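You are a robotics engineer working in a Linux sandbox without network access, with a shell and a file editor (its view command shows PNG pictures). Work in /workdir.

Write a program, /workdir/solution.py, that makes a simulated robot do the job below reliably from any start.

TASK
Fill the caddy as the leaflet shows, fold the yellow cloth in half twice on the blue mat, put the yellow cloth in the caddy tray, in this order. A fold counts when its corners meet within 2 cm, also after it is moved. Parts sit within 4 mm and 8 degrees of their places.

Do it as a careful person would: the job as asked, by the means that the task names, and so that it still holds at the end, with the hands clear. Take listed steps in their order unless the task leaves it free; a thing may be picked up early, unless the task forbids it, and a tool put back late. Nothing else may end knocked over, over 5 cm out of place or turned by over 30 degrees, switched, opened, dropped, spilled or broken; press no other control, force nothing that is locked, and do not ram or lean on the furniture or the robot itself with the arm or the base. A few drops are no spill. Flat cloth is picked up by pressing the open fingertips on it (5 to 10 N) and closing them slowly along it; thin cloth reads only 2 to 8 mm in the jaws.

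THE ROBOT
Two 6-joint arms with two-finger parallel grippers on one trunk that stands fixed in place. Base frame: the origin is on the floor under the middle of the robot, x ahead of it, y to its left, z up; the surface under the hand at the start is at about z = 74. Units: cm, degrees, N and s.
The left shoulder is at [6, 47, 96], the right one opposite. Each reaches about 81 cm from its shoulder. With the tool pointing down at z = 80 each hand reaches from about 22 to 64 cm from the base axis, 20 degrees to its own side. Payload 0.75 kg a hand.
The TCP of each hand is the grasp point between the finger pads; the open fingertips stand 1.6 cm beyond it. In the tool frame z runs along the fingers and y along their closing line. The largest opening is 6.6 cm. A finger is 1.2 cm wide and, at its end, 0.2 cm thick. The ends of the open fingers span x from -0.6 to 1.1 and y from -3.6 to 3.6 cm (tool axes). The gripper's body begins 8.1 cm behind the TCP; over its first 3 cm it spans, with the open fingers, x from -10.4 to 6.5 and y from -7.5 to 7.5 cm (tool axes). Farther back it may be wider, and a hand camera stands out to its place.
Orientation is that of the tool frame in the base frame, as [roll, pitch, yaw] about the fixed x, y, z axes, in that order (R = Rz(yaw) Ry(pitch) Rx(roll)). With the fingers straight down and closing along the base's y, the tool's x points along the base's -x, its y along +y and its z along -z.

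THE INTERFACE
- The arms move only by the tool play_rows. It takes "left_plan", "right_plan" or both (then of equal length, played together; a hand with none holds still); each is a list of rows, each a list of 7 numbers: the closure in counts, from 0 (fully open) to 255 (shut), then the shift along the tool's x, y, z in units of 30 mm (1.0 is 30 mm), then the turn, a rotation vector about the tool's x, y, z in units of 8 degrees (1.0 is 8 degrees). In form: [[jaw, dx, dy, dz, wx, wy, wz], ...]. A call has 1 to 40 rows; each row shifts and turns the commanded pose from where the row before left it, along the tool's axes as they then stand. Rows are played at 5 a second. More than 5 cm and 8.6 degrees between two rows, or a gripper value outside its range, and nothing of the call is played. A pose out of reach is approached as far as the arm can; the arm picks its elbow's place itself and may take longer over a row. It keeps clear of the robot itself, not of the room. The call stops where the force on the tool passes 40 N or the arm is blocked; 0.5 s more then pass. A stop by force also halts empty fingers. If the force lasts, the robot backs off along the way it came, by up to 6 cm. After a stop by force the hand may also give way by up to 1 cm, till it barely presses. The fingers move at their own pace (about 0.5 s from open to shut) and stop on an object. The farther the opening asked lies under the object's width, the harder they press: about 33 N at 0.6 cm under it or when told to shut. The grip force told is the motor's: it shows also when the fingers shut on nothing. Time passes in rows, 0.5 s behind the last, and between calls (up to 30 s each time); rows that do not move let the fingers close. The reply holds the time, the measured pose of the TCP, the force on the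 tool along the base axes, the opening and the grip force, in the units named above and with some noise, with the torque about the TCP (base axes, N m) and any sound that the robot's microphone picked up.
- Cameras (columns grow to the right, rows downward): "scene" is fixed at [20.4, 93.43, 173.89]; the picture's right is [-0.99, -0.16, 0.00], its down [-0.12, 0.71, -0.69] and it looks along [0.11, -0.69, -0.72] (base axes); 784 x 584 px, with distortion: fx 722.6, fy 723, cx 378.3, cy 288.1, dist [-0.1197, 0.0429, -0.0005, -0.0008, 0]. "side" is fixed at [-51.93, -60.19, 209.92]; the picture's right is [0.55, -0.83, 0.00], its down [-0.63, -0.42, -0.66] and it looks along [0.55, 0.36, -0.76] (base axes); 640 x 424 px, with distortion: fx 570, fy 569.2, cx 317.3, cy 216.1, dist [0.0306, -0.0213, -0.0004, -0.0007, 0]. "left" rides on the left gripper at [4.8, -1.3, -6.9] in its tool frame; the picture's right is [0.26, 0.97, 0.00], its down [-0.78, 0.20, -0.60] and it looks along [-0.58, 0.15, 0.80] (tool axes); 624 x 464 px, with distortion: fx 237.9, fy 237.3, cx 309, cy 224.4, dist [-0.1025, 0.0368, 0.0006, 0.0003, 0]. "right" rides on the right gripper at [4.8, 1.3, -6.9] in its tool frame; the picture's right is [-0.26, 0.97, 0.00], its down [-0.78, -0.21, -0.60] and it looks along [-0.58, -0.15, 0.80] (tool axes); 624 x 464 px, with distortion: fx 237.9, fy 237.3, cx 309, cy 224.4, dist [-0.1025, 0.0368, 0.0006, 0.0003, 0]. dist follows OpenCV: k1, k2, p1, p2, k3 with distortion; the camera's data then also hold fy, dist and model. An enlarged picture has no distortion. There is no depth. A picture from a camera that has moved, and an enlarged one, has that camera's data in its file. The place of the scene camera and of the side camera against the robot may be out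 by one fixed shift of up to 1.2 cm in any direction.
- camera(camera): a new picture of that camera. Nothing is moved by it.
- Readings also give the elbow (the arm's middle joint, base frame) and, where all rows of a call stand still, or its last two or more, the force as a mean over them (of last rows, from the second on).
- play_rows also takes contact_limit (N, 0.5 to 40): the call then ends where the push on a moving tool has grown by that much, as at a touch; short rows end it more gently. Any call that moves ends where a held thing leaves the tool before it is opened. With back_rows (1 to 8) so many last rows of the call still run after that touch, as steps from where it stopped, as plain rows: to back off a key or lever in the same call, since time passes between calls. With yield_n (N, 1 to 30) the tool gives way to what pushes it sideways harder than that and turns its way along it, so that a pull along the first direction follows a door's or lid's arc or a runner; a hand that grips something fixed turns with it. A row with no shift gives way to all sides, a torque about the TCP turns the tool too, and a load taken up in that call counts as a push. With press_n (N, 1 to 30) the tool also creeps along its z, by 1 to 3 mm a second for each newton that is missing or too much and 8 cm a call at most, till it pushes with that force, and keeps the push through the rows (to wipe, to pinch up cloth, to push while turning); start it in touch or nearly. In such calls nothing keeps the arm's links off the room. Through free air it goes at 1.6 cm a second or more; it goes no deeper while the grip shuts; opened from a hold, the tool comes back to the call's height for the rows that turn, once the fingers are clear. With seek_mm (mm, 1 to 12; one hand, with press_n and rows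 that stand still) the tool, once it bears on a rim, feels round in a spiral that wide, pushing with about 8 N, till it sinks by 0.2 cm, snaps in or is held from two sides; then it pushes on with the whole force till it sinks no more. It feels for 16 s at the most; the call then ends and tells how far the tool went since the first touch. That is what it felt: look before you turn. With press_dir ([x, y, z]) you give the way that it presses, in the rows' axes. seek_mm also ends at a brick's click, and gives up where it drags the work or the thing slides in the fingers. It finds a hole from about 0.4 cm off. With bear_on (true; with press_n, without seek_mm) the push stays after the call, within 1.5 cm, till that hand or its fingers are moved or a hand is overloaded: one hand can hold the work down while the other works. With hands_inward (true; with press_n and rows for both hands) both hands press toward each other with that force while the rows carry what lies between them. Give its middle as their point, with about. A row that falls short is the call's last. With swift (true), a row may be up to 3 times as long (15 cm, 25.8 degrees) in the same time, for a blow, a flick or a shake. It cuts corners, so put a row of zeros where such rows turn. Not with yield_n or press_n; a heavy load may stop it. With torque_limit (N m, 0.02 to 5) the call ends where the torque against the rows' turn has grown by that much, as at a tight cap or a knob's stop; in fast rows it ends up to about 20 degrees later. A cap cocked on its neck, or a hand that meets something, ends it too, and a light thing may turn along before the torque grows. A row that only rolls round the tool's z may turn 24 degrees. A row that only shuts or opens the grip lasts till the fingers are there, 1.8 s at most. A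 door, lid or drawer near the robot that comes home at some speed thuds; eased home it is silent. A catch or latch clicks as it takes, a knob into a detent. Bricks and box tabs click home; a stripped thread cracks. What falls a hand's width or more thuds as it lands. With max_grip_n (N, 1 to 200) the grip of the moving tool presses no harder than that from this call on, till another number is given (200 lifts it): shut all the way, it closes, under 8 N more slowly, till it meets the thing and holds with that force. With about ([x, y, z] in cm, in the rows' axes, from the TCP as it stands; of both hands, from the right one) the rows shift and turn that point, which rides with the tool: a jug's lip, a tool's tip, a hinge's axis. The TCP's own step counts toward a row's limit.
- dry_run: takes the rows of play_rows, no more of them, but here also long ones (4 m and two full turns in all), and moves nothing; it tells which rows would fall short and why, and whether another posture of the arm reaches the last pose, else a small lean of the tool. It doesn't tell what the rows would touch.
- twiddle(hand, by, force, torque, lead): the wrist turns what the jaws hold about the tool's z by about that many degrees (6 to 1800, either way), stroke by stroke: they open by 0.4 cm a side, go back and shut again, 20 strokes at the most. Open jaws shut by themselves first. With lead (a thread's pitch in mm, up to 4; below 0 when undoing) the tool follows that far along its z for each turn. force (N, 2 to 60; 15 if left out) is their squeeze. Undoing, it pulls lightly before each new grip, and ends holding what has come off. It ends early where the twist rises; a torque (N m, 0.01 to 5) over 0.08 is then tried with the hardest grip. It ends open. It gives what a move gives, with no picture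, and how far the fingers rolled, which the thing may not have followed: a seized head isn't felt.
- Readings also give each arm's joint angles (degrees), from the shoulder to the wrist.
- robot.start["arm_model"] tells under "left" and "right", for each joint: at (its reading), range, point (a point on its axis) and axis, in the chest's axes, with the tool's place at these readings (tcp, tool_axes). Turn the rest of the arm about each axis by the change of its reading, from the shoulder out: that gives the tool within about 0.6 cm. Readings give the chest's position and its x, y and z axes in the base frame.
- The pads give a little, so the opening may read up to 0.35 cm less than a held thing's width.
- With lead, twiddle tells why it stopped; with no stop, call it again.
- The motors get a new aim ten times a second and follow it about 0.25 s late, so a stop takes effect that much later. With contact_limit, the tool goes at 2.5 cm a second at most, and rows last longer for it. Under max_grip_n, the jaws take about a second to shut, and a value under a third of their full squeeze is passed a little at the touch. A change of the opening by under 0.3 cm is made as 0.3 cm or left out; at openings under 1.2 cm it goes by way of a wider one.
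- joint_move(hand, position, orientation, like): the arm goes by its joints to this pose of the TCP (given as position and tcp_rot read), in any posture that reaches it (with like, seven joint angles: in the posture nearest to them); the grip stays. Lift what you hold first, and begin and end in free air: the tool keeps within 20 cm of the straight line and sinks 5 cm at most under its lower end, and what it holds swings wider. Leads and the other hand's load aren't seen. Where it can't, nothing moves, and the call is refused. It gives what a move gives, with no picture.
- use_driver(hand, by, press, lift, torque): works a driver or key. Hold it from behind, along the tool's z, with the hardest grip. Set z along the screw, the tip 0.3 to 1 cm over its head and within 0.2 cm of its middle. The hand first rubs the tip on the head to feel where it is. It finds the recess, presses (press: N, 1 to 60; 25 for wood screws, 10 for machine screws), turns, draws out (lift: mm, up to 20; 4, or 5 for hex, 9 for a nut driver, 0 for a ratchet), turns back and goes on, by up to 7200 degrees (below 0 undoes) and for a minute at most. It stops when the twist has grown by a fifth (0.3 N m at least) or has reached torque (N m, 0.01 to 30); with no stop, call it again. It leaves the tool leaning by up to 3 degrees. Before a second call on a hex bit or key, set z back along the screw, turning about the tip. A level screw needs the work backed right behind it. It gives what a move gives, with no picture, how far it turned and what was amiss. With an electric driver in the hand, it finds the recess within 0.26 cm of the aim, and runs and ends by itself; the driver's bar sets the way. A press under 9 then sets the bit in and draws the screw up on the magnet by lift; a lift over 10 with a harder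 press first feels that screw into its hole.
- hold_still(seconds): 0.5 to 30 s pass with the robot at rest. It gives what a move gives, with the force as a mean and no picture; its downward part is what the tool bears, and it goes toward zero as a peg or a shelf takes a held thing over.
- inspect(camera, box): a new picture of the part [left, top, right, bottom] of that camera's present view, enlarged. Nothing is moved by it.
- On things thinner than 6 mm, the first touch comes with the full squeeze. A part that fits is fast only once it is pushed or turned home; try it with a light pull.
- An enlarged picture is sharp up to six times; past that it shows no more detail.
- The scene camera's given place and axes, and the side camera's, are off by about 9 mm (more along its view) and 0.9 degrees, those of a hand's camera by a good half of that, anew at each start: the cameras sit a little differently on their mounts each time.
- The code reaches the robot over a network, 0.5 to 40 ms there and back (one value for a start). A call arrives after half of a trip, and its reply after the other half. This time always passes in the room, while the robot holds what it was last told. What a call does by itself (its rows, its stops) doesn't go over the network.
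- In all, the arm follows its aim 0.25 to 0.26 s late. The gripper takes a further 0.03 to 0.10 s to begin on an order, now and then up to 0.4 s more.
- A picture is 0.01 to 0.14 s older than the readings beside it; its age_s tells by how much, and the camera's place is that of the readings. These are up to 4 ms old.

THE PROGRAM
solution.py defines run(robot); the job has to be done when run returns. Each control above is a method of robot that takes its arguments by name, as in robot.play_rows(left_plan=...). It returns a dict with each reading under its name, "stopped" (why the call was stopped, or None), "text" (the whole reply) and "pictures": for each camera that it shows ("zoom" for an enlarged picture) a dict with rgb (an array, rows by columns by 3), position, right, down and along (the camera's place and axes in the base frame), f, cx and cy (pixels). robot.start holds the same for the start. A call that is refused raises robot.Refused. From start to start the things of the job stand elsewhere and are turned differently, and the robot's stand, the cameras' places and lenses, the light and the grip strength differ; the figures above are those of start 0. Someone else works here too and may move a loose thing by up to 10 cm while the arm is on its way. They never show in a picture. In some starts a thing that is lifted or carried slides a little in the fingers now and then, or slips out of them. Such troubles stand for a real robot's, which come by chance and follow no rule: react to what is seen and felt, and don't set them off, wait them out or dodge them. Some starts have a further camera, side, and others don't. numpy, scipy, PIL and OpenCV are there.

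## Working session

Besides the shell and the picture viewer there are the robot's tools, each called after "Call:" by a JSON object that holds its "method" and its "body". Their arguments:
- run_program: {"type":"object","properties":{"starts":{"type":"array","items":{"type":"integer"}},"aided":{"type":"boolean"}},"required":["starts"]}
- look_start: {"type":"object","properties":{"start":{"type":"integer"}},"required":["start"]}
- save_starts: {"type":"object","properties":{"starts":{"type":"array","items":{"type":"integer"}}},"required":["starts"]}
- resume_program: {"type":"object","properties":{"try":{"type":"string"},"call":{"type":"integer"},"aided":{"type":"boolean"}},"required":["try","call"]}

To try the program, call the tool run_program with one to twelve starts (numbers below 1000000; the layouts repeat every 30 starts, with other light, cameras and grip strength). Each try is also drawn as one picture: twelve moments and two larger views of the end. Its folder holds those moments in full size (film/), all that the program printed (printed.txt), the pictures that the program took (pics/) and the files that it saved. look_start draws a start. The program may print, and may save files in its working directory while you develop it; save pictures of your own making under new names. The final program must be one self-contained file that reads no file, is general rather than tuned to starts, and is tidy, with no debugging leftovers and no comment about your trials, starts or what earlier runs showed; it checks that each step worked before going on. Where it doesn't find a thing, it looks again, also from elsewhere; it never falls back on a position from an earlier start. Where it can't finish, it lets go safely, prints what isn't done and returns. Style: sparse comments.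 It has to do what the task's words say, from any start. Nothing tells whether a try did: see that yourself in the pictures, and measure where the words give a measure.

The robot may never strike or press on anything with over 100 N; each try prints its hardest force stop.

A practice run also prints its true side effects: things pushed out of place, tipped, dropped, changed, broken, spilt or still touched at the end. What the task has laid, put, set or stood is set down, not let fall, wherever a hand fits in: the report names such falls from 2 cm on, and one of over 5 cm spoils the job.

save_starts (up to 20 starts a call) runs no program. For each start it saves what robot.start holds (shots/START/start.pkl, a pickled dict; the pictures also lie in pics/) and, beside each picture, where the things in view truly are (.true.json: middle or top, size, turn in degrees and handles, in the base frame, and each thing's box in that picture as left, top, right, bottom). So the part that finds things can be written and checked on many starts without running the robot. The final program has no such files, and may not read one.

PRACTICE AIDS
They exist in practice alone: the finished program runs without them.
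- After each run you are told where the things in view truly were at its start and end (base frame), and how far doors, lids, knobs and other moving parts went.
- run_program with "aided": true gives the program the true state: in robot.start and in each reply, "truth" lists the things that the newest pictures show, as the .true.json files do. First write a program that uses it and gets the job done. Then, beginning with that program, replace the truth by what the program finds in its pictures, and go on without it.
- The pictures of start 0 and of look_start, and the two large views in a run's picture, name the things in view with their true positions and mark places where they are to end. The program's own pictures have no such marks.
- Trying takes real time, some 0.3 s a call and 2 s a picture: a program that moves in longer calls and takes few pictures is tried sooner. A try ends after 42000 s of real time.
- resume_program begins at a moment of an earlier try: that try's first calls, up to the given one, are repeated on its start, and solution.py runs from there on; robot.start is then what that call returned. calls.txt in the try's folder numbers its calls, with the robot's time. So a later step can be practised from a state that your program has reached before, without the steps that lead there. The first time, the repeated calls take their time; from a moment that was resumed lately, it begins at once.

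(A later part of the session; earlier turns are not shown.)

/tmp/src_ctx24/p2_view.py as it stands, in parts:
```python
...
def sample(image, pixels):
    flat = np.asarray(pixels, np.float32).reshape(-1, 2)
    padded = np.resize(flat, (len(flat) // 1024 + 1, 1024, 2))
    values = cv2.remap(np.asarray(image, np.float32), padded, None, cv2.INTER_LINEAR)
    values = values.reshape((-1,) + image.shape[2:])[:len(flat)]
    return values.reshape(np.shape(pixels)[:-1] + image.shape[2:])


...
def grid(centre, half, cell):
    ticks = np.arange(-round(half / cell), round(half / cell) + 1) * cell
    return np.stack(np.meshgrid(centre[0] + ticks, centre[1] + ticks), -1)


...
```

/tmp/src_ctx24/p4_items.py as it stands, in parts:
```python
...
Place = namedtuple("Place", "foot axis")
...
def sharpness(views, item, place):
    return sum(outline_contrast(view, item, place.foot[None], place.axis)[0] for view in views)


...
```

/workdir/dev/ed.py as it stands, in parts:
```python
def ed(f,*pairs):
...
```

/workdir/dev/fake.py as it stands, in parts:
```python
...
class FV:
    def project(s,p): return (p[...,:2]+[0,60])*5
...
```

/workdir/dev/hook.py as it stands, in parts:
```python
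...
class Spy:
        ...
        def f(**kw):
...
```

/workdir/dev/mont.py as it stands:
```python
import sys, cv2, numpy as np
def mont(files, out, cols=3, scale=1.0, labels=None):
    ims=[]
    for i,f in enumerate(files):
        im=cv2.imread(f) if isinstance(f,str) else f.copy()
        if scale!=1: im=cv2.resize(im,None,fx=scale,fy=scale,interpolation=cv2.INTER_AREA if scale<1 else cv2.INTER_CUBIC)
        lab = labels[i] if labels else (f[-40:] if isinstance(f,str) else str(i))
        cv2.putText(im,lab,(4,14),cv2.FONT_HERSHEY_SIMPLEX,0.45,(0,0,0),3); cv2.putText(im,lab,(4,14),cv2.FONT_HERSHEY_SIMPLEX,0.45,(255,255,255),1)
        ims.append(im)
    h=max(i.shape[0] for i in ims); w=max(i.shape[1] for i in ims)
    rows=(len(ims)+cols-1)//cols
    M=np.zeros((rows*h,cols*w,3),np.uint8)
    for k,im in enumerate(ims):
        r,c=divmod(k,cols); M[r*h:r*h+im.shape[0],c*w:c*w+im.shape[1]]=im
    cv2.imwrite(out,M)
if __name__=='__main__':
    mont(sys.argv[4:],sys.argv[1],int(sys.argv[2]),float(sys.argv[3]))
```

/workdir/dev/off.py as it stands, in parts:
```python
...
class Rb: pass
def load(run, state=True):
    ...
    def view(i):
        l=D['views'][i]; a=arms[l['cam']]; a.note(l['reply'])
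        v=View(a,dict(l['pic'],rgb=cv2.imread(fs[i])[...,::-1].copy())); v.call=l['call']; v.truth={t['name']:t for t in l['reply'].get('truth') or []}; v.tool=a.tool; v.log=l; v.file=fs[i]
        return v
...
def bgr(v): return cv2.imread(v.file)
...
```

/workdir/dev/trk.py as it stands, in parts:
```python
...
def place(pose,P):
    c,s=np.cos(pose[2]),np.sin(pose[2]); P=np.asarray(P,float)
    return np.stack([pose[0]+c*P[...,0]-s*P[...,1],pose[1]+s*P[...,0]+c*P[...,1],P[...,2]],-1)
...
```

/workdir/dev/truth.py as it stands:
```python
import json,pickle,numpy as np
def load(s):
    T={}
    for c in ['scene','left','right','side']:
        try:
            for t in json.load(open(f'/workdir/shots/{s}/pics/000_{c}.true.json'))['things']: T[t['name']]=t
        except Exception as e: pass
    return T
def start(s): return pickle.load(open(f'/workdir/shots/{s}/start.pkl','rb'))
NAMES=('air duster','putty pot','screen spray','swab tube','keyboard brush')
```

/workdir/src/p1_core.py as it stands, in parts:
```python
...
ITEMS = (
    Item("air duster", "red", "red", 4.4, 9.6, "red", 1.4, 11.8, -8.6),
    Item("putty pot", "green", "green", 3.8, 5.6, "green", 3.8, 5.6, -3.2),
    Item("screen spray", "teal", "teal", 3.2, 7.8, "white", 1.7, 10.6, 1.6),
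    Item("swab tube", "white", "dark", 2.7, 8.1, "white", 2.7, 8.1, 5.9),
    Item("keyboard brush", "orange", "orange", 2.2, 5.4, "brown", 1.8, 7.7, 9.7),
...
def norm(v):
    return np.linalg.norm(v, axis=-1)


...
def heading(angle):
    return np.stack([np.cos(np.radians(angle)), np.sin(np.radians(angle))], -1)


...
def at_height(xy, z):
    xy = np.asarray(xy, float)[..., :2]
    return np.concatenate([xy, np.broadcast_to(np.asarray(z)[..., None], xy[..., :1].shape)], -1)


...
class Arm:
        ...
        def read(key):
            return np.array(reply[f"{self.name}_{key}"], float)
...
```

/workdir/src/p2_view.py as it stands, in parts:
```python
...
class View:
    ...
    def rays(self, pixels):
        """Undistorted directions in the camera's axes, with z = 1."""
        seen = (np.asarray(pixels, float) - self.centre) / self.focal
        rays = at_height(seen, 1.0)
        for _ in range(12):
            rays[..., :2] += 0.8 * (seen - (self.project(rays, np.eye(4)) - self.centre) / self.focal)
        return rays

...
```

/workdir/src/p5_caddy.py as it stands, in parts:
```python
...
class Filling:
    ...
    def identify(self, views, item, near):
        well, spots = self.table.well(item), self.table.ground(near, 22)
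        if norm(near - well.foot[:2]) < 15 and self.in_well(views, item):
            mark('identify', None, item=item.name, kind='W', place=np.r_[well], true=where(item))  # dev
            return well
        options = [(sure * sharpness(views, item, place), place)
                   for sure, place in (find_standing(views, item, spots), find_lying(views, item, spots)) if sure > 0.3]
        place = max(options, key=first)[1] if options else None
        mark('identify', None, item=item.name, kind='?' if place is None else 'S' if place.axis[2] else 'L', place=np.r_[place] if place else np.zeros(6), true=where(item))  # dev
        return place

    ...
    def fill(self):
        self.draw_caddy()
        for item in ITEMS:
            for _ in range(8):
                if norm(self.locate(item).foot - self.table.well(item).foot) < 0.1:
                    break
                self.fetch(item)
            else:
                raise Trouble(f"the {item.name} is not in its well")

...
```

```bash
cd /workdir && dev/mk.sh dev/cy.py dev/y1.py; cat src/p4_items.py | sed -n 1,119p
```

```text
# ---------------------------------------------------------------- finding the items

Place = namedtuple("Place", "foot axis")
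UP = np.array([0.0, 0.0, 1.0])


def standing_evidence(view, item, spots):
    """For each spot, how well the picture shows the item standing there, from 0 to 1."""
    camera = view.frame
    near = unit(camera[:2, 3] - spots[..., :2])
    aside = left_of(near)

    def around(image, radius, angles, z):
        offsets = radius * heading(np.array(angles))
        return sample(image, view.project(
            np.array([spots + at_height(a * near + b * aside, z) for a, b in offsets]), camera))

    def stands_out(inner, angles, z):
        return np.clip(norm(around(shades, body + 0.7, angles, z) - inner) / 1.2 - 0.7, 0, 1).mean(0)

    body, waist, shades = item.width / 2, max(0.52 * item.shoulder, 3.6), np.sqrt(view.rgb)
    top = around(view.mask(item.cap), item.cap_width / 4, (0, 90, 180, 270), item.height).mean(0)
    top *= np.maximum(stands_out(around(shades, 0, (0,), item.height), range(80, 281, 40), item.height) ** 1.5,
                      0.6 * (item.cap == "brown"))
    label = np.sqrt(np.mean([around(view.mask(item.label), body, (-40, 0, 40), waist + dz)
                             for dz in (-0.6, 0.6)], (0, 1)))
    label *= stands_out(around(shades, body, (-40, 0, 40), waist).mean(0), (-90, 90), waist)
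    ground = around(view.mask("wood") | view.mask("blue"), body + 1.2, (-100, -50, 0, 50, 100), 0).mean(0)
    from_above = norm(camera[:2, 3] - spots[:, :2]) < 0.2 * (camera[2, 3] - spots[:, 2])
    return (top * np.maximum(label, 0.7 * from_above * (item.cap != "brown"))
            * np.where(spots[:, 2] > TABLE, 1, np.clip(0.35 + 1.5 * ground, 0, 1)))


def lying_evidence(view, item, middles, axis):
    """For each spot, how well the picture shows the item lying there along this axis, from 0 to 1."""
    camera = view.frame
    aside = unit(np.cross(axis, camera[:3, 3] - middles))

    def share(colour, heights, offsets):
        points = [middles + (z - item.height / 2) * axis + y * aside for z in heights for y in offsets]
        return sample(view.mask(colour), view.project(np.array(points), camera)).mean(0)

    radius, rungs = item.width / 2, item.shoulder * np.array([0.08, 0.22, 0.92, 0.42, 0.55, 0.74])
    inner = -0.5 * radius, 0, 0.5 * radius
    spill = (share(item.colour, rungs[1:4], (-radius - 0.7, radius + 0.7))
             + 0.5 * share(item.colour, (-1.5, item.height + 1.5), (0,)))
    return (share(item.colour, rungs[:3], inner) ** 2 * np.sqrt(share(item.label, rungs[3:], inner))
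            * share(item.cap, (item.height - 0.4, item.height - 1.2), (0,)) * np.clip(1 - 1.5 * spill, 0, 1))


def outline_contrast(view, item, feet, axis):
    """For each foot, how sharply the colour changes across the outline that the item would have."""
    camera = view.frame
    offset = camera[:3, 3] - feet.mean(0)
    aside = np.cross(axis, offset)
    axes = np.array([np.cross(unit(aside), axis), unit(aside), axis])
    body, cap = item.width / 2, item.cap_width / 2
    flank = np.degrees(np.arccos(min(body / norm(aside), 1)))
    marks = [(body, side * flank, z) for side in (-1, 1) for z in np.linspace(0.4 * axis[2], 1, 7) * item.shoulder]
    marks += [(r, a, z) for r, z in ((cap, item.height), (body, item.shoulder * axis[2]))
              for a in np.linspace(flank, 360 - flank, 14) + 180 * (not axis[2] and (offset @ axis < z) == (z > 0))]
    if axis[2] and item.cap == "brown":
        marks += [(r, a, z) for r, z in ((cap, item.shoulder), (body, 0)) for a in np.linspace(-flank, flank, 14)]
    radius, angle, z = np.transpose(marks)
    endwise = (np.arange(len(z)) >= 14) * (1 - axis[2])
    normals = at_height((1 - endwise)[:, None] * heading(angle), endwise * np.sign(z - 1))
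    inner, outer = (sample(np.sqrt(view.rgb), view.project(
        feet[:, None] + (at_height(radius[:, None] * heading(angle), z) + gap * normals) @ axes, camera))
        for gap in np.array([-1, 1]) * norm(offset) / 200)
    shown = (inner.min(-1) > 0) & (outer.min(-1) > 0)
    return np.sqrt(norm(inner - outer))[:, shown.all(0)].sum(1) / len(z)


def sharpness(views, item, place):
    return sum(outline_contrast(view, item, place.foot[None], place.axis)[0] for view in views)


def print_contrast(view, item, place):
    """How much the band where the label's title should be differs from the plain body."""
    aside = unit(np.cross(place.axis, view.frame[:3, 3] - place.foot))
    front = item.width / 2 * heading(np.arange(-55, 56, 5)) @ [np.cross(aside, place.axis), aside]
    heights = item.shoulder * np.array([0.12, 0.88, 0.61, 0.65, 0.69, 0.73])
    blue = sample(view.rgb[..., 2], view.project(place.foot + front + heights[:, None, None] * place.axis))
    return np.abs(blue[2:] - blue[:2].mean(0)).mean()


def best_place(views, item, evidence, feet, axes):
    """The place that the views agree on best, fitted to the item's outline, and how sure it is."""
    scores = np.sort(evidence, 0)[-2:].mean(0)
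    foot, axis = feet[scores.argmax()], axes[scores.argmax()]
    witnesses = [view for view, e in zip(views, evidence[:, scores.argmax()]) if e >= 0.6 * scores.max()]
    feet, fits = at_height(grid(foot, 0.9, 0.06).reshape(-1, 2), foot[2]), []
    for turn in (0,) if axis[2] else range(-12, 13, 3):
        turned = rot([0, 0, turn]) @ axis
        moved = feet + item.height / 2 * (axis - turned)
        contrast = sum(outline_contrast(view, item, moved, turned) for view in witnesses)
        fits.append((contrast.max(), Place(moved[contrast.argmax()], turned)))
    return scores.max(), max(fits, key=first)[1]


def find_standing(views, item, spots):
    evidence = np.array([standing_evidence(view, item, spots) for view in views])
    return best_place(views, item, evidence, spots, 0 * spots + UP)


def find_lying(views, item, spots, yaws=range(0, 360, 12)):
    middles = spots + item.width / 2 * UP
    close = sum(sample(cv2.blur(np.float32(view.mask(item.colour)), (41, 41)), view.project(middles)) for view in views)
    middles, axes = middles[close >= min(close.max(), 0.1)], at_height(heading(np.array(yaws)), 0)
    evidence = np.array([np.concatenate([lying_evidence(view, item, middles, axis) for axis in axes]) for view in views])
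    feet = (middles - item.height / 2 * axes[:, None]).reshape(-1, 3)
    sure, place = best_place(views, item, evidence, feet, axes.repeat(len(middles), 0))
    ways = place, Place(place.foot + item.shoulder * place.axis, -place.axis)
    if item.cap_width == item.width:
        place = max(ways, key=lambda way: sum(print_contrast(view, item, way) for view in views))
    elif item.cap == "brown":
        place = max(ways, key=lambda way: sharpness(views, item, way))
    return sure, place
```

```bash
cd /workdir && cat > /tmp/a.py <<'E'
exec(open('/workdir/dev/off.py').read())
D=load('136_start141'); it=ITEMS[1]; ims=[]
for m in D['marks']:
    if m['tag']=='identify' and m['item']==it.name and m['kind']!='W':
        vs=[D['view'](m['view']-i) for i in (2,1,0)]; sp=at_height(grid(m['true'],8,.4).reshape(-1,2),74 if m['true'][0]<40 else 74.4)
        o=[f(vs,it,sp) for f in (find_standing,find_lying)]
        print(m['view'],m['true'],*['%.2f %.2f %s|'%(s,sharpness(vs,it,p),np.r_[p][:5].round(1)) for s,p in o])
        if m['call'] in (99,117,131,84):
          for v in vs:
            im=bgr(v); c=v.project(m['true'][:3]).astype(int); ims.append(cv2.resize(cv2.getRectSubPix(im,(120,120),tuple(map(float,c))),(200,200)))
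mont(ims,'/workdir/view/a.png',6,1,['']*len(ims))
E
python3 /tmp/a.py
```

```text
31 [ 30.7 -13.2  76.8   0. ] 1.00 4.18 [ 30.8 -13.1  74.    0.    0. ]| 0.97 2.76 [ 33.8 -10.9  75.9  -0.5  -0.9]|
35 [ 26.6 -15.5  75.9  90. ] 1.00 3.08 [ 27.3 -15.2  74.    0.    0. ]| 1.00 2.52 [ 29.4 -16.   75.9  -1.   -0. ]|
39 [ 30.6 -13.2  75.9  90. ] 1.00 3.31 [ 30.6 -13.4  74.    0.    0. ]| 1.00 3.18 [ 33.1 -11.7  75.9  -0.9  -0.5]|
43 [30.1 -7.5 75.9 90. ] 1.00 3.44 [28.8 -9.1 74.   0.   0. ]| 1.00 3.13 [31.9 -5.3 75.9 -0.7 -0.7]|
47 [30.4 -7.3 75.9 90. ] 0.61 3.02 [30.8 -8.2 74.   0.   0. ]| 1.00 3.50 [33.2 -7.6 75.9 -1.   0.2]|
51 [43.6 -0.8 76.3 90. ] 1.00 3.27 [44.1 -1.3 74.4  0.   0. ]| 1.00 3.63 [46.4 -0.  76.3 -1.  -0.2]|
55 [44.2 -7.6 77.2  0. ] 1.00 4.76 [44.3 -7.4 74.4  0.   0. ]| 1.00 2.60 [46.4 -5.9 76.3 -0.8 -0.6]|
```

View /workdir/view/a.png

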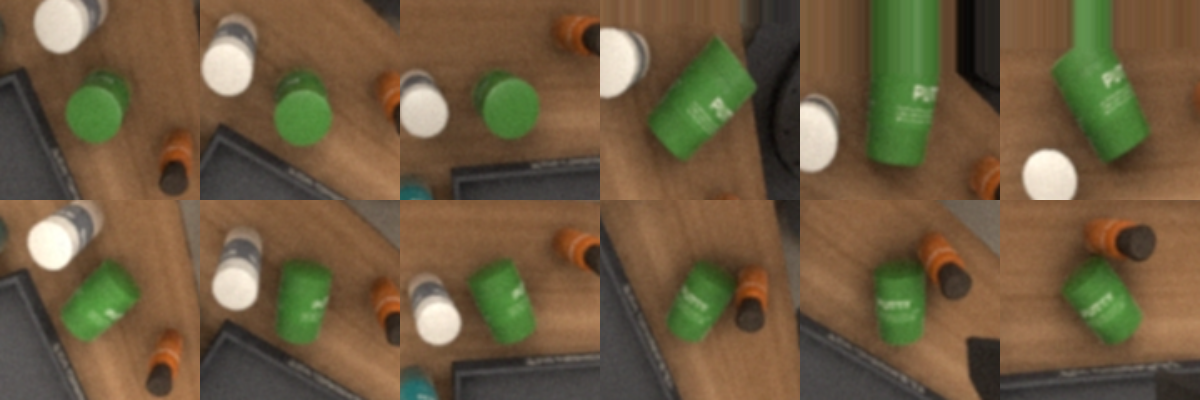

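```bash
cd /workdir && cat > dev/idt.py <<'E'
# idt.py runs: identify again on logged views, lying items and the putty pot
exec(open('/workdir/dev/off.py').read())
import time
out=[];t0=time.time()
for run in sorted(sum((glob.glob('/workdir/runs/%s_*'%r) for r in sys.argv[1].split(',')),[])):
  try: M=pickle.load(open(run+'/log.pkl','rb'))['marks']
  except Exception: continue
  M=[m for m in M if m['tag']=='identify' and m['kind']!='W' and len(m['true'])>3]
  M=[m for m in M if m['true'][3]>60 or run.split('/')[-1][:3]=='136']
  if not M: continue
  D=load(run.split('/')[-1])
  for m in M:
        it=[i for i in ITEMS if i.name==m['item']][0]; L=m['true'][3]>60; z=m['true'][2]-(it.width if L else it.height)/2
        if z>74.6: continue
        vs=[D['view'](m['view']-i) for i in (2,1,0)]; sp=at_height(grid(m['true'],8,.4).reshape(-1,2),74 if z<74.2 else 74.4)
        o=[f(vs,it,sp) for f in (find_standing,find_lying)]; sc=[s*sharpness(vs,it,p) for s,p in o]; p=o[int(L)][1]
        e=norm((p.foot+it.height/2*p.axis-m['true'][:3])[:2]); r=sc[int(L)]/max(sc[1-int(L)],.01); out.append((L,e,r))
        if r<1.12 or e>.7: print(run.split('/')[-1],m['view'],it.name[:5],'SL'[int(L)],'err %.1f ratio %.2f'%(e,r))
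o=np.array(out); print(len(o),o[:,0].sum(),'wrong',(o[:,2]<1).sum(),'err',[np.percentile(o[o[:,0]==k,1],(50,90)) for k in (0,1)],round(time.time()-t0))
E
grep -l "'kind': 'L'" runs/*/log.txt | sed 's/runs.//; s/_.*//' | uniq | tr '\n' ','; R=$(grep -l "'kind': 'L'" runs/*/log.txt | sed 's/runs.//; s/_.*//' | uniq | tr '\n' ',')x; timeout 280 python3 dev/idt.py $R | tail -12
python3 - <<'E'
exec(open('dev/ed.py').read())
ed('src/p4_items.py',
'''    inner, outer = (sample(np.sqrt(view.rgb), view.project(
        feet[:, None] + (at_height(radius[:, None] * heading(angle), z) + gap * normals) @ axes, camera))''','''    inner, outer = (np.sqrt(view.arm.balance * sample(view.raw, view.project(
        feet[:, None] + (at_height(radius[:, None] * heading(angle), z) + gap * normals) @ axes, camera)))''',
'''    foot, axis = feet[scores.argmax()], axes[scores.argmax()]
    witnesses = [view for view, e in zip(views, evidence[:, scores.argmax()]) if e >= 0.6 * scores.max()]''','''    likely = [i for i in np.argsort(scores)[-300:] if scores[i] >= 0.9 * scores.max()]
    best = max(likely, key=lambda i: sharpness(views, item, Place(feet[i], axes[i])))
    foot, axis = feet[best], axes[best]
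    witnesses = [view for view, e in zip(views, evidence[:, best]) if e >= 0.6 * scores[best]]''')
E
timeout 290 python3 dev/idt.py $R | tail -12
```

```text
057,068,090,125,132,136,136_start135 60 keybo S err 1.0 ratio 9.98
136_start139 27 air d S err 0.8 ratio 17.52
136_start139 35 putty S err 0.8 ratio 1.77
136_start139 43 scree S err 1.0 ratio 2.37
136_start139 51 swab  S err 0.8 ratio 16.73
136_start139 59 keybo S err 0.9 ratio 10.96
136_start141 35 putty L err 0.5 ratio 0.82
136_start141 39 putty L err 0.2 ratio 0.96
136_start141 43 putty L err 0.1 ratio 0.91
136_start141 51 putty L err 0.2 ratio 1.11
136_start150 55 keybo S err 0.7 ratio 9.63
90 26.0 wrong 4 err [array([0.46, 0.9 ]), array([0.3, 1.1])] 59
136_start135 51 swab  S err 0.9 ratio 26.71
136_start135 60 keybo S err 1.0 ratio 10.51
136_start139 27 air d S err 0.8 ratio 17.24
136_start139 35 putty S err 0.8 ratio 1.76
136_start139 43 scree S err 0.9 ratio 2.31
136_start139 51 swab  S err 0.8 ratio 16.76
136_start139 59 keybo S err 0.9 ratio 10.95
136_start141 35 putty L err 0.2 ratio 0.99
136_start141 39 putty L err 0.2 ratio 0.96
136_start141 43 putty L err 0.1 ratio 0.97
136_start150 55 keybo S err 0.8 ratio 9.62
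90 26.0 wrong 4 err [array([0.48, 0.89]), array([0.28, 1.1 ])] 54
```

```bash
cd /workdir && sed -i 's/if r<1.12 or e>.7/if r<1.4-.3*L or e>1.2/' dev/idt.py && timeout 290 python3 dev/idt.py 057,068,090,125,132,136 | tail -22; python3 - <<'E'
exec(open('dev/ed.py').read())
ed('src/p5_caddy.py',"(sure * sharpness(views, item, place), place)","(sure * sharpness(views, item, place) / (5 + place.axis[2]), place)","for _ in range(8):","for _ in range(12):")
E
dev/mk.sh dev/cy.py dev/y1.py
```

```text
057_start36 49 scree L err 0.3 ratio 0.93
068_start32 57 swab  L err 1.4 ratio 2.71
136_start135 31 putty S err 1.2 ratio 1.62
136_start141 35 putty L err 0.2 ratio 0.99
136_start141 39 putty L err 0.2 ratio 0.96
136_start141 43 putty L err 0.1 ratio 0.97
90 26.0 wrong 4 err [array([0.48, 0.89]), array([0.28, 1.1 ])] 52
```

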